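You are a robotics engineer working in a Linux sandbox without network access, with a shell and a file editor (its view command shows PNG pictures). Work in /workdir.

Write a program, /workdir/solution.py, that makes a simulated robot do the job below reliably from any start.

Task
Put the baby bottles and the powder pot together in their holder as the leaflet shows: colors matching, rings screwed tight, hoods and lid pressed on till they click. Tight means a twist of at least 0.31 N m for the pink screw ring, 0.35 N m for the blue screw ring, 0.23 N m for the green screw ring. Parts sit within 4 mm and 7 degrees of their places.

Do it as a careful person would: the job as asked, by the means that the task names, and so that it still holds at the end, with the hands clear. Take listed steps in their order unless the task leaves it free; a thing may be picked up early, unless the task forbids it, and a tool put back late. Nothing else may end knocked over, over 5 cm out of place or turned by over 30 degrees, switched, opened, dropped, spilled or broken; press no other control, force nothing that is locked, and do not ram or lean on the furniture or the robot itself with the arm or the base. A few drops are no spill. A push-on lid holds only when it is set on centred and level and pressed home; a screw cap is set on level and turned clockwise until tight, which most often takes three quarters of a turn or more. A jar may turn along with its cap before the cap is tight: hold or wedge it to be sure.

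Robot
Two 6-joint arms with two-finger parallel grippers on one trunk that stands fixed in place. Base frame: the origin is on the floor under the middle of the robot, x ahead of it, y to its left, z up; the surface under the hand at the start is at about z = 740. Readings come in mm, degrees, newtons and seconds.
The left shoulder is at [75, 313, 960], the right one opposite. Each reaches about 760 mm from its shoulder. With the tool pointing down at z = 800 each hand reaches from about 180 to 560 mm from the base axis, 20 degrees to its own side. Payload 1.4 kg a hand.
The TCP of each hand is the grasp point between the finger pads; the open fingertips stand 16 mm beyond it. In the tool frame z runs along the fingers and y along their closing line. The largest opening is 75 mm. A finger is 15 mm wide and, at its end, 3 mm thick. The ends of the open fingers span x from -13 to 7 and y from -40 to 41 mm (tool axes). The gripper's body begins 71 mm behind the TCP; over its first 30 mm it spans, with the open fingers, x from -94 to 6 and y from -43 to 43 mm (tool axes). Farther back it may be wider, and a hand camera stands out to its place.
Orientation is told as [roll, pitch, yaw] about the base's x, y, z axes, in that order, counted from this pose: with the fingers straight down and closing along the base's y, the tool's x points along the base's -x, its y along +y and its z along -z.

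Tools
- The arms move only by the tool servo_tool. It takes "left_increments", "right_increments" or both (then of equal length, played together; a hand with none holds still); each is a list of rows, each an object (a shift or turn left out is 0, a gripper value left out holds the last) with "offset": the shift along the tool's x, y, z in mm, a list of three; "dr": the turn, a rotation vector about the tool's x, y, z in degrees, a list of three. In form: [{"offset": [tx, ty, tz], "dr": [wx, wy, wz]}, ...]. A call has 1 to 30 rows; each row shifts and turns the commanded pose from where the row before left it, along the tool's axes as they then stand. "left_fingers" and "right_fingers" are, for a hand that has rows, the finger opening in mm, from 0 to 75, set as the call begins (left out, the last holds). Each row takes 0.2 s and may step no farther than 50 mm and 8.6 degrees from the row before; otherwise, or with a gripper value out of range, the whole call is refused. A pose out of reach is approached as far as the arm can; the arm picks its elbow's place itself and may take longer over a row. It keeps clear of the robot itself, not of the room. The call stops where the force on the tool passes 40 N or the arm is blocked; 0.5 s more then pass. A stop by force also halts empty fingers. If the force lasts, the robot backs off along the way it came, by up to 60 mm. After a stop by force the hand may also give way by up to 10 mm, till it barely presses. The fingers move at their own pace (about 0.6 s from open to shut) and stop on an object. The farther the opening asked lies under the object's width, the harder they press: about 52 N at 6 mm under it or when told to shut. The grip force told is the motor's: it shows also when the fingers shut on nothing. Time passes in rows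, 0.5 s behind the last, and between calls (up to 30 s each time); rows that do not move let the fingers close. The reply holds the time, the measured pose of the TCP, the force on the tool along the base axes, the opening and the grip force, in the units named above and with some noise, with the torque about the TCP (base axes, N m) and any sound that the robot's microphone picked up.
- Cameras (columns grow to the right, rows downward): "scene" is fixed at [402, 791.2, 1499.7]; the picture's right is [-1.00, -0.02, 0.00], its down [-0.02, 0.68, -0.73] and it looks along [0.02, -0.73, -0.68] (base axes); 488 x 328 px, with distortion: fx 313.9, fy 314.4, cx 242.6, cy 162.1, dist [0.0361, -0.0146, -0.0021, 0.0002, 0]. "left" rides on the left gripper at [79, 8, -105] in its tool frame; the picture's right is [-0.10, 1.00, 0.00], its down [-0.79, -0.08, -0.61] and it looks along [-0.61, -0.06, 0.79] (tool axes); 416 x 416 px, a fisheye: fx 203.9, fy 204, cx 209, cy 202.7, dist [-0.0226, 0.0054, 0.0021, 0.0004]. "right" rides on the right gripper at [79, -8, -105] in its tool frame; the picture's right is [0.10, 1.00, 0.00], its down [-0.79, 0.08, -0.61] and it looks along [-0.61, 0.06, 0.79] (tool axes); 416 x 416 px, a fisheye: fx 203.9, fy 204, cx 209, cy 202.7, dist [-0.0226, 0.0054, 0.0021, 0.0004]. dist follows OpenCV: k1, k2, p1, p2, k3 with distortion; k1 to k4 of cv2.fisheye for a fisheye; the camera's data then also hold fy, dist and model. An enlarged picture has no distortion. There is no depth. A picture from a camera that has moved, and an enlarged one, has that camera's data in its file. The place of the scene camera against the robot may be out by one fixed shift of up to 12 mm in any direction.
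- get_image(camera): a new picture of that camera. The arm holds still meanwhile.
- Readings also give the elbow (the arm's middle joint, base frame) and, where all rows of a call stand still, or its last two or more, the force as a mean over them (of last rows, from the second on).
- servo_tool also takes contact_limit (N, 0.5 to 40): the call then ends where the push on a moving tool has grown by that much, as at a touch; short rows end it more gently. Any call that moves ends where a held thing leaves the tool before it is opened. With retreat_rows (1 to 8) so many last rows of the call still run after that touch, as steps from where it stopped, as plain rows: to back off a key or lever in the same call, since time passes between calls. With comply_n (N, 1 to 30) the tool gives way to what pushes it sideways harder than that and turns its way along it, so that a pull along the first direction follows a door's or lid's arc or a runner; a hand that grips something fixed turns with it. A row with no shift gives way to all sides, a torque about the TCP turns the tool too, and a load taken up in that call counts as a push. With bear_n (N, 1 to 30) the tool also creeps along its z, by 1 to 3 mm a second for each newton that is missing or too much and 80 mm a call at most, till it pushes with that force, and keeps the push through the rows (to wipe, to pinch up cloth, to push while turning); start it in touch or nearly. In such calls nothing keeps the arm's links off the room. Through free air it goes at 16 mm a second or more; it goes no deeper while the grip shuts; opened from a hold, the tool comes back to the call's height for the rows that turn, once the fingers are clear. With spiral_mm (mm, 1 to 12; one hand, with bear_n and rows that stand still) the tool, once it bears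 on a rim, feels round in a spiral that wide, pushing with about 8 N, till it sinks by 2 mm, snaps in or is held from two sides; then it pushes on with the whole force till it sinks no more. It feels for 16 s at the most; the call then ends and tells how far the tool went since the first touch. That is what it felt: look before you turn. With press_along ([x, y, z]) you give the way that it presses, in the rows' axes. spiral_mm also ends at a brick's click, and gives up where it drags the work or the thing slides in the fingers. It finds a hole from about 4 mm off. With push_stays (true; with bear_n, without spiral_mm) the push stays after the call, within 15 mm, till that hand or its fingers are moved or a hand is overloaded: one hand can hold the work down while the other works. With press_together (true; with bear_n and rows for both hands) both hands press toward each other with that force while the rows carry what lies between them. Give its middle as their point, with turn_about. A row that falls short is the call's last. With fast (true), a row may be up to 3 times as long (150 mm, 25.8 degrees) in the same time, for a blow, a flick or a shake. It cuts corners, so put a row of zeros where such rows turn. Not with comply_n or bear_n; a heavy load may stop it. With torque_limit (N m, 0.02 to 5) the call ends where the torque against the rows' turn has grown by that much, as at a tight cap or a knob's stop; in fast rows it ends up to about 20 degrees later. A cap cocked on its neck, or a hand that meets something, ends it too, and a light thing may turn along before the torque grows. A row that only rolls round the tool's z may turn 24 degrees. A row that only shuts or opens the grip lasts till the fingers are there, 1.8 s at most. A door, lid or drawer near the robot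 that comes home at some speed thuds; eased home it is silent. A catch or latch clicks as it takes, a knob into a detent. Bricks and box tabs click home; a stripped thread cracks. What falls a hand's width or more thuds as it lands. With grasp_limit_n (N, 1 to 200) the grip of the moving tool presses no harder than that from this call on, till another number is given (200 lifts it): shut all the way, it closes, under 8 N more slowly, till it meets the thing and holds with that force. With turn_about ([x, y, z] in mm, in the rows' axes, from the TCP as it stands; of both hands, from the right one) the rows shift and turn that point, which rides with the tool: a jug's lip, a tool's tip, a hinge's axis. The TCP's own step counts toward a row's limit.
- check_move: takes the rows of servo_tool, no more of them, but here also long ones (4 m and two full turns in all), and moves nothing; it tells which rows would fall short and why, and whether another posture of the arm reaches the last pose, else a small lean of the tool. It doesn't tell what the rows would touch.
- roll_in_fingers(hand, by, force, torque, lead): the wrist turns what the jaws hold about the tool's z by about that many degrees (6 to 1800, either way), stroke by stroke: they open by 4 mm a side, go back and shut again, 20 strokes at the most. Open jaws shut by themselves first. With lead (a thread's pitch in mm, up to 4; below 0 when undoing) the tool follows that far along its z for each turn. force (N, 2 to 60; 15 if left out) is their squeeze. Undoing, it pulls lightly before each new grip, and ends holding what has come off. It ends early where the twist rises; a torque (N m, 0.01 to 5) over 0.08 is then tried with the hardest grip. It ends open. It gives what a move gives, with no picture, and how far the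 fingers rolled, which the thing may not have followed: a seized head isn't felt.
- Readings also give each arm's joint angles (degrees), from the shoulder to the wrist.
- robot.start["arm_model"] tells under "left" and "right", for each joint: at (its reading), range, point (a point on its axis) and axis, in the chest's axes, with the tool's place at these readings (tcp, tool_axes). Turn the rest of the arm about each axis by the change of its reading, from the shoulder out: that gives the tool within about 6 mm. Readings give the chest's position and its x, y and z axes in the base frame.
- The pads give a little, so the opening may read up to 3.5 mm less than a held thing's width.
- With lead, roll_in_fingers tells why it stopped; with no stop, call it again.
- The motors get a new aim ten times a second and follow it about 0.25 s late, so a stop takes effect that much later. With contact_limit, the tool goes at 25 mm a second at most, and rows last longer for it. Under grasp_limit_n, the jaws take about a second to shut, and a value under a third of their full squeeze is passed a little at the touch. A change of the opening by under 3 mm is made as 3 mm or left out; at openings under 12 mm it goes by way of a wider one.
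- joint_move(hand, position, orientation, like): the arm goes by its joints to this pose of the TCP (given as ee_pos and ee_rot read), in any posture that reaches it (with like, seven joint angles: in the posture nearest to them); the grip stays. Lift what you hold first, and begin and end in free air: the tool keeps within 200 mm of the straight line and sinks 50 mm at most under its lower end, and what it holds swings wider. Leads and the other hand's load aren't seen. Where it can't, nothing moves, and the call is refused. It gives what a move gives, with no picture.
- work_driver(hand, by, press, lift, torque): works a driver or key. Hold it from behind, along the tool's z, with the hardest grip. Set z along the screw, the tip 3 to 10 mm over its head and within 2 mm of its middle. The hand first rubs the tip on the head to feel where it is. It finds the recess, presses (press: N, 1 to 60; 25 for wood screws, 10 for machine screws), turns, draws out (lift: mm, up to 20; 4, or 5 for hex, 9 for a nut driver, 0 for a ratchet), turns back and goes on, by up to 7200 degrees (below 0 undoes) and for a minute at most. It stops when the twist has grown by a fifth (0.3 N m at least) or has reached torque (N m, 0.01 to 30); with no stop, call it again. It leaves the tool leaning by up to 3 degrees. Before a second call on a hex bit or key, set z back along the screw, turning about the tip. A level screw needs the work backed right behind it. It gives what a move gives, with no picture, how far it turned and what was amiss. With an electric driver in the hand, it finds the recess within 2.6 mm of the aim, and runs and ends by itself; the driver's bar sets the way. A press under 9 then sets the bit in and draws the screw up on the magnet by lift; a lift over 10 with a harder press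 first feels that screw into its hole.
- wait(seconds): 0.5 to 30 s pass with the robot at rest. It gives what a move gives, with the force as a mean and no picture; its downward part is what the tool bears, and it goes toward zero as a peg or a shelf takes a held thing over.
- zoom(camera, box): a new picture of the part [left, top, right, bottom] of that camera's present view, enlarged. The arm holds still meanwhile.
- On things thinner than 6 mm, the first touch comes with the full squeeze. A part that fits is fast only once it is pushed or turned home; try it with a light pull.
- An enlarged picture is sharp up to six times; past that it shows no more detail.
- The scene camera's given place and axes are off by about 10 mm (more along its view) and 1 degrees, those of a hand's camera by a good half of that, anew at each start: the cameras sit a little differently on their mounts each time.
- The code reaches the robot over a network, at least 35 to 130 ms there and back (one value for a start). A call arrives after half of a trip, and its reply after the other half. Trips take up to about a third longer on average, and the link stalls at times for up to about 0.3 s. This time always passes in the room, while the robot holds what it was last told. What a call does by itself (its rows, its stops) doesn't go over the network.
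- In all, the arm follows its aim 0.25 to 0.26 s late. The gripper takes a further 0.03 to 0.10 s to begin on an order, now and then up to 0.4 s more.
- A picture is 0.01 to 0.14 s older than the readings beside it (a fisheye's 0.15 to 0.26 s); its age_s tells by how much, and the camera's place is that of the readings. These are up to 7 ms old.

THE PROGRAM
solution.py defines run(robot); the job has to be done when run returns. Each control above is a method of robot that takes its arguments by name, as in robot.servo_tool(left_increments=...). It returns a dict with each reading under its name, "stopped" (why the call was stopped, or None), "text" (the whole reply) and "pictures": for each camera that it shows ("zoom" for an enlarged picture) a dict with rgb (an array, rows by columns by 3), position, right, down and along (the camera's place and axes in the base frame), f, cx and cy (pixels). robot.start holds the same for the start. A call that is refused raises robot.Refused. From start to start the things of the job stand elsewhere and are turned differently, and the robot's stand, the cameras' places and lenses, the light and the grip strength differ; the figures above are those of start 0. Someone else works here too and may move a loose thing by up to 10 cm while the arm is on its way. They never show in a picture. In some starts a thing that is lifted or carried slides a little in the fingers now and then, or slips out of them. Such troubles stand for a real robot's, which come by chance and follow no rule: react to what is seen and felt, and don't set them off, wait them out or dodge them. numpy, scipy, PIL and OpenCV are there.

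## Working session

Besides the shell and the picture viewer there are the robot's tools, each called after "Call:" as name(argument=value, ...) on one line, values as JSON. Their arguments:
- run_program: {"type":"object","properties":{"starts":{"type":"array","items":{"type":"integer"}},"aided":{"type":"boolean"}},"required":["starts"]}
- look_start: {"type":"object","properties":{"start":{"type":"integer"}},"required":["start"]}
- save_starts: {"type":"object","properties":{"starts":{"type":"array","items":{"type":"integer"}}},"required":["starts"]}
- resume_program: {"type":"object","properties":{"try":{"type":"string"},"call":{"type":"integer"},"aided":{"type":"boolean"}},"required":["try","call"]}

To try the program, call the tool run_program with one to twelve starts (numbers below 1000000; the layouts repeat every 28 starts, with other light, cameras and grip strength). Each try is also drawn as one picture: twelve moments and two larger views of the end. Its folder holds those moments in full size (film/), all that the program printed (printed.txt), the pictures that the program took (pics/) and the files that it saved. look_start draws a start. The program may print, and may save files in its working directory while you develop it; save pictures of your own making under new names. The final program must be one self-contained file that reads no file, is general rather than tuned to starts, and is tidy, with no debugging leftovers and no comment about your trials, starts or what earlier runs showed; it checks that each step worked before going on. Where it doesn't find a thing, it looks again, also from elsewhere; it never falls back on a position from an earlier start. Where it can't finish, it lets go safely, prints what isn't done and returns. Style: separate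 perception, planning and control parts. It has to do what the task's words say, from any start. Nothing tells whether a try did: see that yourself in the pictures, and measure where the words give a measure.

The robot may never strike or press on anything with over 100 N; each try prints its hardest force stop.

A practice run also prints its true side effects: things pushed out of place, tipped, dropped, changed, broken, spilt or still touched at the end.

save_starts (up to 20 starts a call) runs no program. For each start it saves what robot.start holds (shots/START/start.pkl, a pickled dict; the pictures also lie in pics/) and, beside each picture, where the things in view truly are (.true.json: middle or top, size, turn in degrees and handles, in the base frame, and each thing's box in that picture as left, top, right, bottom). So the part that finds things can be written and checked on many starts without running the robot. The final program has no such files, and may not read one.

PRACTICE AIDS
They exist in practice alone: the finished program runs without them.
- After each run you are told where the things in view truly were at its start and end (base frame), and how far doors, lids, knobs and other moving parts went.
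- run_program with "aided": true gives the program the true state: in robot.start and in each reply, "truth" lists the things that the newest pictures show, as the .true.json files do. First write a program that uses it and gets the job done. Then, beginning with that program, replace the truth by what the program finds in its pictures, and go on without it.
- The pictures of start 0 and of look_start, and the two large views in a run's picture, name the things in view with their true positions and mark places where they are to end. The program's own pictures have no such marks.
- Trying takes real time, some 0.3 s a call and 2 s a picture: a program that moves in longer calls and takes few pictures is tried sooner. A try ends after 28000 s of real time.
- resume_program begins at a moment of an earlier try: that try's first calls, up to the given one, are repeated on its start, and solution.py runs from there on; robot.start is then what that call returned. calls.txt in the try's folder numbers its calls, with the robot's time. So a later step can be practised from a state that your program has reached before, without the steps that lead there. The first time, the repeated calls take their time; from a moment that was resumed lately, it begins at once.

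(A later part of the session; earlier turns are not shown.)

```bash
cd /workdir && cat src/a_geometry.py src/b_models.py
```

```text
"""Assembles a baby bottle set in its holder with two soft-jointed arms.

Sections: geometry, models, perception, planning, control and the job itself.
Lengths are in mm, angles in degrees, poses are 4 x 4 matrices in the base frame.
"""
import itertools
from collections import Counter
from dataclasses import dataclass, replace

import cv2
import numpy as np
from scipy import ndimage
from scipy.linalg import block_diag
from scipy.optimize import least_squares
from scipy.spatial import ConvexHull
from scipy.spatial.transform import Rotation

# =============================================================================
# Geometry
# =============================================================================

X, Y, Z = np.eye(3)
TABLE = 740.0
SIDE = {"left": 1, "right": -1}
DOWN = np.diag([-1.0, 1.0, -1.0])

UPPER_ARM = 264.0
FOREARM = np.array([245.0, 0.0, 60.0])
WRIST_LINK = 74.0
WRIST_TO_TCP = np.array([44.0, 0.0, 166.3])
JOINT_MIN = np.array([-148.0, -88.0, 14.0, -88.0, 2.0, -118.0])
JOINT_MAX = np.array([173.0, 118.0, 175.0, 88.0, 178.0, 118.0])


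def unit(v):
    v = np.asarray(v, float)
    return v / np.maximum(np.linalg.norm(v, axis=-1, keepdims=True), 1e-12)


def length(v):
    return np.linalg.norm(v, axis=-1)


def wrap(angle):
    return (angle + 180.0) % 360.0 - 180.0


def heading(v):
    return np.degrees(np.arctan2(v[..., 1], v[..., 0]))


def direction(angle):
    a = np.radians(angle)
    return np.stack([np.cos(a), np.sin(a), 0.0 * a], -1)


def angle_between(a, b):
    return np.degrees(np.arccos(np.clip(np.sum(unit(a) * unit(b), -1), -1, 1)))


def flat(v):
    return np.asarray(v, float) * [1.0, 1.0, 0.0]


def ramp(x, low, high):
    return np.clip((x - low) / (high - low), 0.0, 1.0)


def about(axis, angle):
    """Rotations about the coordinate axis 0, 1 or 2; the angle may be an array."""
    a = np.radians(np.asarray(angle, float))
    i, j = (axis + 1) % 3, (axis + 2) % 3
    m = np.zeros(a.shape + (3, 3))
    m[..., axis, axis] = 1.0
    m[..., i, i] = m[..., j, j] = np.cos(a)
    m[..., j, i] = np.sin(a)
    m[..., i, j] = -np.sin(a)
    return m


def turn(vector):
    return Rotation.from_rotvec(vector, degrees=True).as_matrix()


def turn_vector(matrix):
    return Rotation.from_matrix(matrix).as_rotvec(degrees=True)


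def align(a, b):
    """The smallest rotation that takes direction a to direction b."""
    return turn(unit(np.cross(a, b) + [1e-10, 0, 0]) * angle_between(a, b)[..., None])


def pose(position=(0.0, 0.0, 0.0), rotation=np.eye(3)):
    position, rotation = np.asarray(position, float), np.asarray(rotation, float)
    t = np.zeros(np.broadcast_shapes(position.shape[:-1], rotation.shape[:-2]) + (4, 4))
    t[..., :3, :3], t[..., :3, 3], t[..., 3, 3] = rotation, position, 1.0
    return t


def rotated(rotation, v):
    return np.einsum("...ij,...j->...i", rotation, v)


def inverse(t):
    back = np.swapaxes(t[..., :3, :3], -1, -2)
    return pose(-rotated(back, t[..., :3, 3]), back)


def apply(t, points):
    """One point or a list of points, moved by one pose or by each of several."""
    points = np.asarray(points, float)
    moved = points @ np.swapaxes(t[..., :3, :3], -1, -2)
    return moved + (t[..., :3, 3] if points.ndim == 1 else t[..., None, :3, 3])


def shifted(t, offset):
    return pose(t[..., :3, 3] + offset, t[..., :3, :3])


def turned(t, rotation, centre):
    return pose(centre + rotated(rotation, t[..., :3, 3] - centre), rotation @ t[..., :3, :3])


def blend(a, b, share):
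    """Poses on the straight way from a to b."""
    share = np.asarray(share, float)[..., None]
    swing = turn_vector(a[:3, :3].T @ b[:3, :3])
    return pose(a[:3, 3] + share * (b[:3, 3] - a[:3, 3]), a[:3, :3] @ turn(share * swing))


def tool_rotation(yaw, lean):
    """Fingers closing level; a positive lean swings them away from the camera's side."""
    return about(2, yaw) @ about(1, -np.asarray(lean, float)) @ DOWN


def arm_base(hand):
    return np.array([60.0, 300.0 * SIDE[hand], 960.0])


def arm_chain(hand, q):
    """Tool pose, joint origins and joint axes for one or many sets of joint angles."""
    s, q = SIDE[hand], np.asarray(q, float)
    r1 = about(2, -s * q[..., 0])
    r2 = r1 @ about(1, q[..., 1])
    r3 = r2 @ about(1, q[..., 2] - 90)
    r4 = r3 @ about(1, q[..., 3] - 90)
    r5 = r4 @ about(0, s * (q[..., 4] - 90))
    tool = r5 @ about(2, s * q[..., 5]) @ DOWN
    shoulder = arm_base(hand) + 20.0 * r1[..., 0]
    elbow = shoulder + UPPER_ARM * r2[..., 2]
    knuckle = elbow + r3 @ FOREARM
    wrist = knuckle - WRIST_LINK * r4[..., 2]
    origins = np.stack([arm_base(hand) + 0 * wrist, shoulder, elbow, knuckle, wrist, wrist], -2)
    pitch = r1[..., 1]
    axes = np.stack([-s * r1[..., 2], pitch, pitch, pitch, s * r4[..., 0], s * r5[..., 2]], -2)
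    return pose(wrist + tool @ WRIST_TO_TCP, tool), origins, axes


def forward(hand, q):
    return arm_chain(hand, q)[0]


def inverse_kinematics(hand, t):
    """Joint angles for one or many tool poses; NaN where the arm is too short."""
    s, r = SIDE[hand], t[..., :3, :3]
    wrist = t[..., :3, 3] - r @ WRIST_TO_TCP - arm_base(hand)
    azimuth = heading(wrist)
    local = about(2, -azimuth) @ r
    pitch = np.degrees(np.arctan2(local[..., 0, 2], local[..., 2, 2])) % 360
    swing = np.degrees(np.arcsin(np.clip(local[..., 1, 2], -1, 1)))
    roll = heading((about(0, -swing) @ about(1, 180 - pitch) @ local @ DOWN)[..., 0])
    out = length(wrist[..., :2]) - 20.0 - WRIST_LINK * np.sin(np.radians(pitch))
    up = wrist[..., 2] - WRIST_LINK * np.cos(np.radians(pitch))
    fore = length(FOREARM)
    cosine = (out ** 2 + up ** 2 - UPPER_ARM ** 2 - fore ** 2) / (2 * UPPER_ARM * fore)
    bend = np.arccos(np.where(np.abs(cosine) <= 1, cosine, np.nan))
    q2 = np.degrees(np.arctan2(out, up) - np.arctan2(fore * np.sin(bend), UPPER_ARM + fore * cosine))
    q3 = np.degrees(bend + np.arctan2(FOREARM[2], FOREARM[0]))
    return np.stack([-s * azimuth, q2, q3, pitch - q2 - q3, 90 + s * swing, s * roll], -1)


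def joint_room(q):
    """Degrees left to the nearest joint limit; negative where the pose is out of reach."""
    return np.nan_to_num(np.minimum(q - JOINT_MIN, JOINT_MAX - q).min(-1), nan=-99.0)


def jacobian(hand, q, point=None):
    """Shift of a point on the tool and turn of the tool, per degree of each joint."""
    tool, origins, axes = arm_chain(hand, q)
    point = tool[:3, 3] if point is None else point
    return np.vstack([np.radians(1.0) * np.cross(axes, point - origins).T, axes.T])


def gravity_load(hand, q):
    """Rough torque in N m that the arm's own weight puts on each joint."""
    tool, origins, axes = arm_chain(hand, q)
    o = np.moveaxis(origins, -2, 0)
    masses = [((o[1] + o[2]) / 2, 1.4), ((o[2] + o[3]) / 2, 1.0), (o[3], 0.45), (o[4], 0.4),
              (apply(tool, [-44.0, 0.0, -100.0]), 0.8)]
    load = np.zeros(np.shape(q))
    for link, (centre, mass) in enumerate(masses, 2):
        moment = np.cross(centre[..., None, :] - origins, -9.81e-3 * mass * Z)
        load[..., :link] += np.sum(moment * axes, -1)[..., :link]
    return load


# =============================================================================
# Models of the parts and of the gripper
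# =============================================================================

def box(xs, ys, zs):
    return list(itertools.product(xs, ys, zs))


def along(corners, spacing):
    """Points about evenly spread along a polyline, with its direction at each."""
    corners = np.asarray(corners, float)
    points, tangents = [], []
    for a, b in zip(corners, corners[1:]):
        count = max(1, int(round(length(b - a) / spacing)))
        points.append(a + np.outer((np.arange(count) + 0.5) / count, b - a))
        tangents.append(np.tile(unit(b - a), (count, 1)))
    return np.vstack(points), np.vstack(tangents)


class Shape:
    """A body of revolution. Its profile runs (radius, height) from the bottom, round the outside.

    painted lists the profile's segments that bear the part's colour (all, if left out), faint those on which it
    only shows from close by. The largest patch of that colour has its middle at the height mark and shows an area
    of about patch mm2; vivid tells how saturated it looks. bulk is the profile of what else must not be touched.
    """
    HALO = 50
    SWELL = 1.012   # colours bleed, so that a part looks a little wider than it is

    def __init__(self, profile, patch, mark, painted=None, faint=(), centre=None, bulk=(), vivid=1.0):
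        self.profile = np.array(profile, float) * [self.SWELL, 1.0]
        self.start, self.end = self.profile[:-1], self.profile[1:]
        step = unit(self.end - self.start)
        self.normal = np.c_[step[:, 1], -step[:, 0]]
        count = len(self.start)
        self.painted = np.isin(np.arange(count), range(count) if painted is None else painted)
        self.faint = np.isin(np.arange(count), faint)
        self.radius, self.height = self.profile.max(0)
        self.middle, self.span = self.height / 2 * Z, np.hypot(self.radius, self.height / 2)
        self.patch, self.mark, self.vivid = patch, mark * Z, vivid
        self.centre = (self.height / 2 if centre is None else centre) * Z
        rim = np.vstack([along(line, 0.5)[0] for line in (profile, bulk) if len(line)])
        widths = np.full(int(self.height) + 2 * self.HALO, -1.0)
        np.maximum.at(widths, np.round(rim[:, 1]).astype(int) + self.HALO, rim[:, 0])
        self.reach = widths.max()
        self.distances = ndimage.distance_transform_edt(np.arange(self.reach + self.HALO) > widths[:, None] + 0.5)
        levels = np.flatnonzero(widths >= 0)
        levels = np.unique(np.r_[levels[::15], levels[-1], np.flatnonzero(widths == self.reach)[[0, -1]]])
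        self.skin = np.vstack([widths[z] * direction(np.arange(0, 360, 30)) + (z - self.HALO) * Z for z in levels])

    def distance(self, points):
        """About how far points in the shape's own frame lie from it."""
        z, r = points[..., 2] + self.HALO + 0.5, np.hypot(points[..., 0], points[..., 1]) + 0.5
        near_z, near_r = np.clip(z, 0, len(self.distances) - 1), np.minimum(r, self.distances.shape[1] - 1)
        return self.distances[near_z.astype(int), near_r.astype(int)] + np.maximum(np.abs(z - near_z), r - near_r)

    def hit(self, eye, rays):
        """For each ray from the eye: its multiple at the first hit (inf if none) and the segment."""
        (r0, z0), (r1, z1) = self.start.T, self.end.T
        level = z0 == z1
        slope = (r1 - r0) / np.where(level, 1.0, z1 - z0)
        rise = np.where(np.abs(rays[:, 2:]) < 1e-9, 1e-9, rays[:, 2:])
        at_eye = r0 + slope * (eye[2] - z0)
        a = np.sum(rays[:, :2] ** 2, 1)[:, None] - (slope * rise) ** 2
        b = (rays[:, :2] @ eye[:2])[:, None] - slope * rise * at_eye
        c = eye[:2] @ eye[:2] - at_eye ** 2
        root = np.sqrt(np.where(b * b - a * c >= 0, b * b - a * c, np.nan))
        a = np.where(np.abs(a) < 1e-12, 1e-12, a)
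        t = np.stack([(-b - root) / a, (-b + root) / a])
        z = eye[2] + t * rise
        t = np.where((t > 0) & ((z - z0) * (z - z1) <= 0), t, np.inf).min(0)
        plane = (z0 - eye[2]) / rise
        r = np.hypot(eye[0] + plane * rays[:, :1], eye[1] + plane * rays[:, 1:2])
        t = np.where(level, np.where((plane > 0) & ((r - r0) * (r - r1) <= 0), plane, np.inf), t)
        return t.min(1), t.argmin(1)

    def edges(self, eye, spacing):
        """Points and tangents of the rims and outlines that may show from the eye."""
        points, tangents = [], []
        for i in range(1, len(self.start)):
            r, z = self.profile[i]
            before, after = self.normal[i - 1], self.normal[i]
            ring = direction(np.linspace(0, 360, int(np.clip(6.3 * r / spacing, 8, 90)), endpoint=False))
            rim = r * ring + z * Z
            sight = eye - rim
            faces = [n[0] * np.sum(ring * sight, 1) + n[1] * sight[:, 2] > 0 for n in (before, after)]
            marked = before @ after < 0.75 or self.painted[i - 1] != self.painted[i]
            shows = (faces[0] != faces[1]) | (faces[0] & marked)
            points.append(rim[shows])
            tangents.append(np.cross(Z, ring[shows]))
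        for a, b, n in zip(self.start, self.end, self.normal):
            if n[0] < 0.05:
                continue
            cosine = (n[0] * a[0] + n[1] * (a[1] - eye[2])) / (n[0] * max(length(eye[:2]), 1e-6))
            count = int(min(length(b - a) / spacing, 30))
            if abs(cosine) < 1 and count:
                r, z = (a + np.outer((np.arange(count) + 0.5) / count, b - a)).T
                for sign in (-1, 1):
                    out = direction(heading(eye) + sign * np.degrees(np.arccos(cosine)))
                    points.append(np.outer(r, out) + np.outer(z, Z))
                    tangents.append(np.tile(unit((b - a)[0] * out + (b - a)[1] * Z), (count, 1)))
        return np.vstack(points), np.vstack(tangents)


SHAPES = {
    "bottle": Shape([(0, 0), (24.4, 0), (25.9, 1.5), (25.9, 11.5), (26.1, 18.5), (26, 70.2), (26.1, 81.7),
                     (26, 85.5), (17.9, 98), (17.9, 112), (15.9, 112), (15.9, 98), (0, 98)],
                    560, 76, painted=[3, 5], centre=80, bulk=[(26, 0), (26, 92)], vivid=0.6),
    "pot": Shape([(0, 0), (24.5, 0), (26, 1.5), (26, 52), (21.8, 52), (21.8, 61), (18.6, 61), (18.6, 52),
                  (0, 52)], 3200, 32, centre=50),
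    "vent": Shape([(0, 0), (3.6, 0), (3.6, 81), (10.5, 81), (14.3, 84), (14.3, 87), (17.5, 87), (17.5, 90),
                   (9, 90), (9, 100), (0, 100)], 1050, 72, centre=88),
    "teat": Shape([(0, 0), (17.5, 0), (17.5, 2.5), (13.4, 2.5), (13.4, 12), (12.4, 15.7), (10, 19.5), (7, 23),
                   (5.5, 27), (5.1, 28.5), (5.6, 31.5), (3.5, 36), (0, 36)],
                  700, 11, painted=range(3, 12), faint=range(3), centre=8),
    "ring": Shape([(19, 0), (26, 0), (26, 13.3), (21.9, 13.3), (21.9, 21.5), (14.3, 21.5), (14.3, 13.3),
                   (19, 13.3), (19, 0)], 1900, 11, centre=15),
    "hood": Shape([(0, 0), (26, 0), (25.4, 41), (23, 43), (12, 44.5), (0, 45)], 3000, 23, centre=30),
    "lid": Shape([(0, 0), (26, 0), (26, 11), (25, 12), (0, 12)], 2200, 6),
    "well": Shape([(27.2, 0), (32, 0), (32, 26), (30, 26), (27.2, 23.5), (27.2, 0)], 2200, 13, centre=20,
                  bulk=[(50, -8), (50, 0)]),
}
PLATE = 8.0
WELL_PITCH = 80.0
WELL_ORDER = ("pink", "blue", "green", "yellow")
WELL_OFFSETS = WELL_PITCH * (np.arange(4) - 1.5)
BOTTLE_COLOURS = WELL_ORDER[:3]
# The leaflet's order, and how high over its well's floor each part ends.
SEATS = {"pot": 0.0, "bottle": 0.0, "vent": 27.0, "teat": 117.0, "ring": 101.3, "lid": 52.0, "hood": 114.6}
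STEPS = list(SEATS)
STACKS = {**dict.fromkeys(BOTTLE_COLOURS, ("bottle", "vent", "teat", "ring", "hood")), "yellow": ("pot", "lid")}
KIT = ([("well", colour) for colour in WELL_ORDER]
       + [(kind, colour) for kind in ("bottle", "ring", "hood") for colour in BOTTLE_COLOURS]
       + [("pot", "cream"), ("lid", "yellow")] + 3 * [("vent", "teal"), ("teat", "amber")])


@dataclass(eq=False)
class Part:
    """A thing of the set. Its pose's z runs along its axis; well is the one that it sits in, once it does."""
    kind: str
    colour: str
    pose: np.ndarray
    well: "Part" = None

    @property
    def shape(self):
        return SHAPES[self.kind]

    @property
    def foot(self):
        return self.pose[:3, 3]

    @property
    def centre(self):
        return apply(self.pose, self.shape.centre)

    @property
    def axis(self):
        return self.pose[:3, 2]

    @property
    def skin(self):
        return apply(self.pose, self.shape.skin)

    @property
    def name(self):
        return f"{self.colour} {self.kind}"

    @property
    def loose(self):
        return self.kind != "well" and self.well is None

    @property
    def frame(self):
        """The pose with its y level, and upright if it nearly is. A well keeps its x along the holder."""
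        if self.axis[2] > 0.97:
            return pose(self.centre - self.shape.centre, about(2, heading(self.pose[:3, 0]) * (self.kind == "well")))
        return pose(self.foot, about(2, heading(self.axis)) @ about(1, angle_between(self.axis, Z)))

    def at(self, place, fixed=False):
        """A copy at another pose; a fixed one doesn't count as loose."""
        return Part(self.kind, self.colour, place, self.well or (self if fixed else None))

    def seated(self, well):
        return Part(self.kind, self.colour, pose(well.foot + SEATS[self.kind] * Z), well)

    def suits(self, well):
        return self.kind in STACKS[well.colour] and self.colour in (well.colour, "cream", "teal", "amber")


class Block:
    """A convex body, given by its corners."""

    def __init__(self, corners):
        self.middle = np.mean(corners, 0)
        self.span = length(corners - self.middle).max()
        self.planes = np.unique(ConvexHull(corners).equations.round(6), axis=0)

    def hit(self, eye, rays):
        toward = rays @ self.planes[:, :3].T
        t = -(self.planes[:, :3] @ eye + self.planes[:, 3]) / np.where(np.abs(toward) < 1e-9, 1e-9, toward)
        enter, leave = np.where(toward < 0, t, -np.inf).max(1), np.where(toward >= 0, t, np.inf).min(1)
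        return np.where((enter < leave) & (enter > 0), enter, np.inf), np.zeros(len(rays), int)


# One finger in tool axes, with y counted outward from its pad. The edges are those that its camera sees.
FINGER_EDGES = ([(-45.3, 1.9, -30), (-35.1, 1.2, -19), (-25, 0.5, -8), (-17.8, 0, 0), (-13.4, 0, 5), (-7.9, 0, 12)],
                [(7.5, 0.5, 13), (7.5, 2, 13)],
                [(7.5, 2.5, 11), (7.7, 3.5, 4), (7.4, 5, -3), (7.4, 6.7, -13), (8.3, 12, -28), (8.2, 18.3, -43)])
FINGER_PIECES = (box([-8, 8], [-0.3, 3], [14]) + box([-30, 8], [-0.3, 7.2], [-13]),
                 box([-30, 8], [0, 7.2], [-13]) + box([-96, 9], [1, 28], [-58, -72]) + box([-96], [1, 12], [-46]))
PALM = (Block(box([-96, 10], [-48, 48], [-103, -62])), Block(box([-75, -12], [-32, 32], [-230, -100])))
FINGERTIP = 15.0
WIDEST = 75.0


def finger_points(points, opening):
    """Points of one finger as they lie on both fingers at an opening."""
    shifted_out = np.asarray(points, float) + opening / 2 * Y
    return np.vstack([shifted_out, shifted_out * [1, -1, 1]])


def gripper_blocks(opening):
    pieces = [half for piece in FINGER_PIECES for half in np.split(finger_points(piece, opening), 2)]
    return [Block(piece) for piece in pieces] + list(PALM)


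# Sections of a finger as (z, lowest x, thickness).
FINGER_SECTIONS = ((FINGERTIP, -7, 2.5), (7, -12, 3), (-2, -19, 5), (-11, -28, 6.5), (-20, -36, 9), (-30, -45, 12),
                   (-35, -62, 14), (-40, -79, 17), (-46, -96, 20), (-58, -96, 28))


def gripper_balls(hand, opening):
    """Middles (tool axes) and radii of balls that together stand for the fingers, palm, wrist and camera."""
    finger = [(x, y, z) for z, low, thickness in FINGER_SECTIONS
              for x in np.linspace(low, 8, int((8 - low) / 13) + 2) for y in (0, thickness)]
    palm = box(np.linspace(-86, 0, 6), np.linspace(-38, 38, 5), [-72, -93])
    wrist = box([-44], [0], [-125, -166, -200])
    camera = [(x, 8 * SIDE[hand], -126) for x in (15, 35, 55)] + [(82, 8 * SIDE[hand], -122)]
    radii = 2 * len(finger) * [0] + len(palm) * [11] + len(wrist) * [38] + [14, 14, 14, 18]
    return np.vstack([finger_points(finger, opening), palm, wrist, camera]), np.array(radii, float)
```

```bash
cd /workdir && cat src/c_vision.py src/d_calibration.py
```

```text
# =============================================================================
# Perception: pictures, colours and the fitting of shapes
# =============================================================================

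# Hue and its tolerance, and the saturations at which a colour begins and ends. They are measured in
# log-chroma about grey, after the table's wood has been brought to its usual tint.
WOOD_TINT = np.array([0.19, -0.30])
COLOURS = {"pink": (14, 30, 0.24, 9), "blue": (143, 22, 0.25, 9), "teal": (191, 20, 0.28, 9),
           "green": (232, 22, 0.28, 9), "yellow": (283, 14, 0.62, 9), "amber": (298, 11, 0.53, 0.95)}


def log_chroma(rgb):
    logs = np.log(rgb + 4.0)
    return np.stack([logs[..., 0] - logs[..., 1], logs[..., 2] - logs[..., 1]], -1)


def sample(image, pixels):
    pixels = np.asarray(pixels, np.float32)
    rows = pixels.reshape(len(pixels), -1, 2)
    values = cv2.remap(image, rows[..., 0], rows[..., 1], cv2.INTER_LINEAR, borderMode=cv2.BORDER_REPLICATE)
    return values.reshape(pixels.shape[:-1] + image.shape[2:])


def occluded(eye, points, bodies):
    """Which points lie behind one of the bodies, given with their poses."""
    covered, rays = np.zeros(len(points), bool), unit(points - eye)
    for body, place in bodies:
        local = inverse(place)
        own_eye = apply(local, eye)
        near = ~covered & (length(np.cross(rays @ place[:3, :3], body.middle - own_eye)) < body.span)
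        if near.any():
            covered[near] = body.hit(own_eye, apply(local, points[near]) - own_eye)[0] < 0.997
    return covered


class Lens:
    def __init__(self, data):
        self.focal = np.array([data["f"], data.get("fy", data["f"])], float)
        self.middle = np.array([data["cx"], data["cy"]], float)
        self.fisheye = data.get("model") == "fisheye"
        self.dist = np.array(data["dist"][:4], float) if self.fisheye else np.zeros(4)
        self.size = np.array(data["rgb"].shape[1::-1], float)

    def bent(self, angle):
        return angle * (1 + np.polyval(self.dist[::-1], angle ** 2) * angle ** 2)

    def project(self, v):
        if self.fisheye:
            plane = unit(v[..., :2]) * self.bent(np.arctan2(length(v[..., :2]), v[..., 2]))[..., None]
        else:
            plane = v[..., :2] / np.maximum(v[..., 2:], 1e-3)
        return plane * self.focal + self.middle

    def rays(self, pixels):
        plane = (np.asarray(pixels, float) - self.middle) / self.focal
        if not self.fisheye:
            return unit(np.concatenate([plane, np.ones_like(plane[..., :1])], -1))
        angle = seen = length(plane)[..., None]
        for _ in range(4):
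            angle = angle + seen - self.bent(angle)
        return np.concatenate([unit(plane) * np.sin(angle), np.cos(angle)], -1)

    def covers(self, pixels, margin=3.0):
        inside = np.all((pixels >= margin) & (pixels <= self.size - 1 - margin), -1)
        return inside & (length(pixels - self.middle) < 222 - margin) if self.fisheye else inside


class Picture:
    """A hand camera's picture with its lens, its colour maps and the arm's state when it was taken."""

    def __init__(self, data, arm):
        self.lens, self.model, self.q, self.slack = Lens(data), arm.model, arm.q, arm.slack
        self.rgb = cv2.GaussianBlur(data["rgb"].astype(np.float32), (0, 0), 0.7)
        self.opening, self.gripper = arm.opening, gripper_blocks(arm.opening)
        self.maps = {}
        self.locate()

    def locate(self):
        self.tool = self.model.tool(self.q, self.slack)
        self.camera = self.tool @ self.model.mount
        self.eye = self.camera[:3, 3]

    def pixel_size(self, point):
        return length(point - self.eye) / self.lens.focal[0]

    def pixels(self, points):
        return self.lens.project(apply(inverse(self.camera), points))

    def rays(self, pixels):
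        return self.lens.rays(pixels) @ self.camera[:3, :3].T

    def on_level(self, pixels, z):
        rays = self.rays(pixels)
        return self.eye + rays * ((z - self.eye[2]) / np.minimum(rays[..., 2:], -1e-3))

    def paint(self, part):
        return self.colour(part.colour, part.shape.vivid)

    def painted(self, shape):
        return shape.painted if self.lens.fisheye else shape.painted | shape.faint

    def colour(self, name, vivid=1.0):
        """How much each pixel looks like the colour, from 0 to 1."""
        if (name, vivid) not in self.maps:
            chroma = log_chroma(self.rgb) - self.model.tint + WOOD_TINT
            strength, light = length(chroma), self.rgb.max(-1)
            if name == "wood":
                match = ramp(length(chroma - WOOD_TINT), 0.15, 0.08)
            elif name == "cream":
                match = ramp(length(chroma - 0.45 * WOOD_TINT), 0.16, 0.08) * ramp(light, 55, 75)
            elif name == "grey":
                match = ramp(strength, 0.4, 0.25)
            else:
                hue, spread, low, high = COLOURS[name]
                match = ramp(np.abs(wrap(heading(chroma) - hue)), 1.4 * spread, 0.7 * spread)
                match *= ramp(strength / vivid - low, -0.09, 0.09) * ramp(strength - high, 0.09, -0.09)
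                match *= ramp(light, 25, 45)
            self.maps[name, vivid] = match.astype(np.float32)
        return self.maps[name, vivid]

    def hidden(self, points, others=()):
        """Which points lie behind the gripper or behind one of the given parts."""
        return occluded(self.eye, points, [(b, self.tool) for b in self.gripper] + [(p.shape, p.pose) for p in others])

    def grid(self, step):
        columns, rows = (np.arange(step / 2 - 0.5, size, step) for size in self.lens.size)
        return np.stack(np.meshgrid(columns, rows), -1)

    def open_view(self, parts=()):
        """A mask of the pixels that show neither the gripper nor one of the parts."""
        pixels = self.grid(4)
        blocked = self.hidden(self.eye + 900.0 * self.rays(pixels.reshape(-1, 2))).reshape(pixels.shape[:2])
        blocked = ndimage.binary_dilation(blocked | ~self.lens.covers(pixels)).astype(np.uint8)
        blocked = cv2.resize(blocked, self.rgb.shape[1::-1], interpolation=cv2.INTER_NEAREST)
        for part in parts:
            if self.sees(part.centre, -30):
                hull = cv2.convexHull(np.round(self.pixels(part.skin)).astype(np.int32))
                cv2.fillConvexPoly(blocked, hull, 1)
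                cv2.polylines(blocked, [hull], True, 1, int(8 / self.pixel_size(part.centre)) + 1)
        return blocked == 0

    def sees(self, point, margin=3.0):
        return (point - self.eye) @ self.camera[:3, 2] > 10 and self.lens.covers(self.pixels(point), margin)


@dataclass
class Outline:
    """Edge points of a part as a picture should show them."""
    points: np.ndarray
    pixels: np.ndarray
    normals: np.ndarray
    coloured: np.ndarray
    share: float


@dataclass
class Fit:
    """The motion that lays parts on a picture, how well their edges then agree and how much of them shows."""
    motion: np.ndarray
    quality: float = 0.0
    share: float = 0.0


def outline(picture, part, others=()):
    """The visible edges; the normal of a colour edge points away from the colour."""
    shape, local = part.shape, np.linalg.inv(part.pose)
    eye = apply(local, picture.eye)
    points, tangents = shape.edges(eye, max(2.5 * picture.pixel_size(part.centre), 1.6))
    world = apply(part.pose, points)
    pixels = picture.pixels(world)
    normals = unit(picture.pixels(apply(part.pose, points + 0.1 * tangents)) - pixels)[:, ::-1] * [1, -1]
    sight = points - eye
    reach, _ = shape.hit(eye, sight * (1 - 1.0 / length(sight))[:, None])
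    paint, face = [], []
    for sign in (-1, 1):
        t, segment = shape.hit(eye, picture.rays(pixels + 1.6 * sign * normals) @ local[:3, :3].T)
        paint.append(np.isfinite(t) & picture.painted(shape)[segment])
        face.append(np.where(np.isfinite(t), segment, -1))
    normals[paint[1] & ~paint[0]] *= -1
    own = (reach > 1) & (face[0] != face[1])
    shown = own & picture.lens.covers(pixels)
    shown[shown] = ~picture.hidden(world[shown], others)
    return Outline(world[shown], pixels[shown], normals[shown], (paint[0] != paint[1])[shown],
                   shown.sum() / max(own.sum(), 1))


def best_shift(picture, edges, reach):
    """The shift in the picture that best lays the colour edges of (part, outline) pairs on the colours' borders."""
    step = max(1.0, reach / 14)
    line = np.arange(-reach, reach + 0.01, step)
    shifts = np.stack(np.meshgrid(line, line), -1).reshape(-1, 1, 2)
    pick = slice(None, None, sum(edge.coloured.sum() for _, edge in edges) // 100 + 1)
    scores = []
    for part, edge in edges:
        if edge.coloured.any():
            pixels, gap = edge.pixels[edge.coloured][pick], max(1.5, step) * edge.normals[edge.coloured][pick]
            match = picture.paint(part)
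            scores.append(sample(match, shifts + pixels - gap) - sample(match, shifts + pixels + gap))
    return shifts[np.argmax(np.hstack(scores).mean(1) - 0.05 * length(shifts[:, 0]) / reach), 0]


def find_edges(picture, part, edge, reach):
    """For each model point: how far along its normal the picture's edge lies, and how clear it is."""
    offsets = np.arange(-np.ceil(reach) - 2.5, np.ceil(reach) + 2.6, 0.5)
    line = edge.pixels[:, None] + offsets[:, None] * edge.normals[:, None]
    rgb, match = sample(picture.rgb, line), sample(picture.paint(part), line)
    change = length(rgb[:, 6:-4] - rgb[:, 4:-6]) / (rgb.mean((1, 2))[:, None] + 15)
    border = np.clip(match[:, :-10] - match[:, 10:], 0, 1)
    offsets = offsets[5:-5]
    gate = np.where(edge.coloured[:, None], 0.15 + border, 1.0)
    score = np.sqrt(change) * gate * np.exp(-0.5 * (offsets / (1.2 * reach)) ** 2)
    score[:, 1:-1] *= (change[:, 1:-1] >= change[:, :-2]) & (change[:, 1:-1] >= change[:, 2:])
    best = score[:, 1:-1].argmax(1) + 1
    rows = np.arange(len(best))
    before, peak, after = (change[rows, best + k] for k in (-1, 0, 1))
    fine = np.clip(0.5 * (before - after) / np.minimum(before - 2 * peak + after, -1e-6), -1, 1)
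    clear = ramp(peak, 0.015, 0.06) * (score[rows, best] > 0)
    trust = np.where(edge.coloured, 0.2 + 0.8 * ramp(border[rows, best], 0, 0.5), 0.5)
    return offsets[best] + 0.5 * fine, clear * trust


def fit_parts(picture, parts, search, spread, tilt=0.0, others=(), axes=np.eye(3), pivot=None):
    """Fits parts, as one rigid body, to the picture's edges, from a guess that is off by up to search mm.

    spread and tilt tell how far the body may shift along each of the axes and turn about them, at the pivot.
    """
    doubts = (np.maximum(np.broadcast_to(v, 3), 1e-3) for v in (spread, tilt))
    prior = block_diag(*(axes @ np.diag(doubt ** -2.0) @ axes.T for doubt in doubts))
    pivot = np.mean([part.centre for part in parts], 0) if pivot is None else pivot
    pixel = picture.pixel_size(pivot)
    state = np.zeros(6)

    def motion():
        return shifted(turned(pose(), turn(state[3:]), pivot), state[:3])

    def visible_edges():
        now = [part.at(motion() @ part.pose) for part in parts]
        edges = [(part, outline(picture, part, [*others, *(p for p in now if p is not part)])) for part in now]
        return [(part, edge) for part, edge in edges if len(edge.points)]

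    edges = visible_edges()
    if search > 2.5 * pixel and sum(edge.coloured.sum() for _, edge in edges) >= 8:
        wanted = picture.rays(picture.pixels(pivot) + best_shift(picture, edges, search / pixel))
        across = (np.eye(3) - np.outer(wanted, wanted)) / 0.05
        state[:3] = np.linalg.solve(across + prior[:3, :3], across @ (picture.eye - pivot))
    for reach in np.geomspace(max(3.0, min(search, 3.5) / pixel), 2.0, 5):
        edges = visible_edges()
        if sum(len(edge.points) for _, edge in edges) < 12:
            return Fit(pose())
        found = [find_edges(picture, part, edge, reach) for part, edge in edges]
        offset, clear = (np.concatenate(column) for column in zip(*found))
        points, pixels, normals, coloured = (np.concatenate([getattr(edge, key) for _, edge in edges])
                                             for key in ("points", "pixels", "normals", "coloured"))
        slope = np.stack([np.sum((picture.pixels(points + 0.1 * a) - pixels) * normals, 1) / 0.1
                          for a in np.eye(3)], 1)
        slope, step = np.c_[slope, np.radians(1.0) * np.cross(points - pivot - state[:3], slope)], np.zeros(6)
        for width in (reach, 0.6 * reach, 0.4 * reach, 0.4 * reach):
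            miss = offset - slope @ step
            weight = clear / (1 + (miss / width) ** 2) ** 2 * min(1.0, 60 / len(clear)) / 0.5 ** 2
            normal = slope.T @ (weight[:, None] * slope)
            step = np.linalg.solve(normal + prior, slope.T @ (weight * offset) - prior @ state)
        state += step
    close = np.abs(offset - slope @ step) < max(0.8, 0.4 / pixel)
    judged = coloured if coloured.sum() >= 8 else np.ones(len(close), bool)
    return Fit(motion(), float(np.mean((clear * close)[judged])), max(edge.share for _, edge in edges))


def overlap(picture, part, others=()):
    """How well the colour fills the part's painted faces, and only those, from 0 to 1."""
    shape, local = part.shape, np.linalg.inv(part.pose)
    corners = picture.pixels(apply(part.pose, box([-shape.radius, shape.radius], [-shape.radius, shape.radius],
                                                  [0, shape.height])))
    lines = np.linspace(corners.min(0) - 2, corners.max(0) + 2, 40 if shape.height > 90 else 26)
    pixels = np.stack(np.meshgrid(*lines.T), -1).reshape(-1, 2)
    rays = picture.rays(pixels)
    t, segment = shape.hit(apply(local, picture.eye), rays @ local[:3, :3].T)
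    on = np.isfinite(t)
    points = picture.eye + rays * np.where(on, t - 0.5, length(part.centre - picture.eye) + 60)[:, None]
    shown = picture.lens.covers(pixels) & ~picture.hidden(points, others)
    painted = on & picture.painted(shape)[segment]
    if (painted & shown).sum() < 6:
        return 0.0
    match = sample(picture.paint(part), pixels[:, None])[:, 0] * shown
    stray = match[~painted] * np.where(on[~painted], 0.3, 1.0)
    return float(match[painted].sum() / ((painted & shown).sum() + stray.sum()))


# =============================================================================
# Perception: where the hands and their cameras truly are
# =============================================================================

def camera_pose(data):
    u, _, v = np.linalg.svd(np.c_[data["right"], data["down"], data["along"]])
    return pose(data["position"], u @ v)


def wood_tint(pictures):
    """The colour of the table ahead of the robot, in log-chroma. It stands in for a grey card."""
    ahead = np.array(box(np.arange(380, 620, 6.0), np.arange(-220, 220, 6.0), [TABLE]))
    pixels = [(picture, picture.pixels(ahead)) for picture in pictures]
    rgb = np.vstack([sample(picture.rgb, at[:, None])[picture.lens.covers(at), 0] for picture, at in pixels])
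    chroma = log_chroma(rgb)
    warm = (np.abs(chroma[:, 0] - 0.25) < 0.2) & (np.abs(chroma[:, 1] + 0.4) < 0.28) & (rgb.mean(1) > 60)
    return np.median(chroma[warm], 0) if warm.sum() > 500 else WOOD_TINT


def fit_mount(nominal, shots):
    """The camera's pose on the tool, from pictures of the empty fingers given as (data, opening)."""
    points, tangents = (np.vstack(v) for v in zip(*(along(edge, 1.5) for edge in FINGER_EDGES)))
    tangents = np.vstack([tangents, tangents * [-1, 1, -1]])
    views = [(Lens(data), cv2.GaussianBlur(data["rgb"].max(-1).astype(np.float32), (0, 0), 0.6),
              finger_points(points, opening)) for data, opening in shots]

    def mount(x):
        return pose(nominal[:3, 3] + x[:3], turn(x[3:]) @ nominal[:3, :3])

    def seen(x, lens, edge):
        pixels = lens.project(apply(inverse(mount(x)), edge))
        ahead = lens.project(apply(inverse(mount(x)), edge + 0.1 * tangents))
        return pixels, unit(ahead - pixels)[:, ::-1] * [1, -1]

    def contrast(x):
        lens, light, edge = views[0]
        pixels, normals = seen(x, lens, edge)
        inside, outside = (sample(light, (pixels + k * normals)[:, None]) + 10 for k in (-3, 3))
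        return np.mean(np.log(outside / inside))

    shifts = box(np.arange(-14, 15, 2.0), np.arange(-14, 15, 2.0), np.arange(-15, 16, 5.0))
    x = max((np.r_[nominal[:3, :3] @ shift, 0, 0, 0] for shift in shifts), key=contrast)
    for reach in (8, 6, 4, 3, 3):
        found = []
        for lens, light, edge in views:
            pixels, normals = seen(x, lens, edge)
            offsets = np.arange(-reach - 1, reach + 1.01, 0.25)
            line = sample(light, pixels[:, None] + offsets[:, None] * normals[:, None])
            rise = line[:, 8:] - line[:, :-8]
            best, rows = rise.argmax(1), np.arange(len(edge))
            weight = ramp(rise[rows, best], 12, 35) * (line[rows, np.maximum(best - 2, 0)] < 85) * lens.covers(pixels)
            found.append((pixels + offsets[best + 4][:, None] * normals, normals, weight / 0.7))

        def misfit(v):
            misses = [np.sum((seen(v, lens, edge)[0] - at) * normals, 1) * weight
                      for (lens, _, edge), (at, normals, weight) in zip(views, found)]
            return np.concatenate(misses + [v / [5, 5, 5, 0.4, 0.4, 0.4]])

        x = least_squares(misfit, x, loss="soft_l1").x
    return mount(x)


class ArmModel:
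    """Turns joint readings into the tool's true pose and back; it also knows its camera's mount and tint.

    The errors are, in turn: joint offsets, joint sag per N m, the base's shift and lean, the tool's shift and lean.
    """
    USUAL = np.array([0, 0, 0, 0, 0, 0, 0, 0.03, 0, 0.3, 0, 0, 0, 0, 0, 0, 0, 0, 0, 0, 0, 0, 0, 0], float)
    SPREAD = np.array([0.7, 0.8, 1.2, 2.2, 2.2, 2.2, 0.01, 0.04, 0.15, 0.4, 0.5, 0.01,
                       10, 8, 5, 0.2, 0.4, 0.01, 1, 1, 2, 0.3, 0.3, 0.3])
    PLAY = np.array([0.16, 0.045, 0.025, 0.05, 0.06, 0.06])

    def __init__(self, hand, mount):
        self.hand, self.mount = hand, mount
        self.errors, self.tint = self.USUAL.copy(), WOOD_TINT

    def joint_error(self, q, slack):
        return self.errors[:6] + self.errors[6:12] * gravity_load(self.hand, q) - self.PLAY * slack

    def ends(self):
        base = turned(pose(), turn(self.errors[15:18]), arm_base(self.hand))
        return shifted(base, self.errors[12:15]), pose(self.errors[18:21], turn(self.errors[21:24]))

    def tool(self, q, slack=0.0):
        base, tip = self.ends()
        return base @ forward(self.hand, q + self.joint_error(q, slack)) @ tip

    def joints(self, tool, slack=0.0):
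        base, tip = self.ends()
        q = inverse_kinematics(self.hand, inverse(base) @ tool @ inverse(tip))
        return q - self.joint_error(q - self.errors[:6], slack)
```

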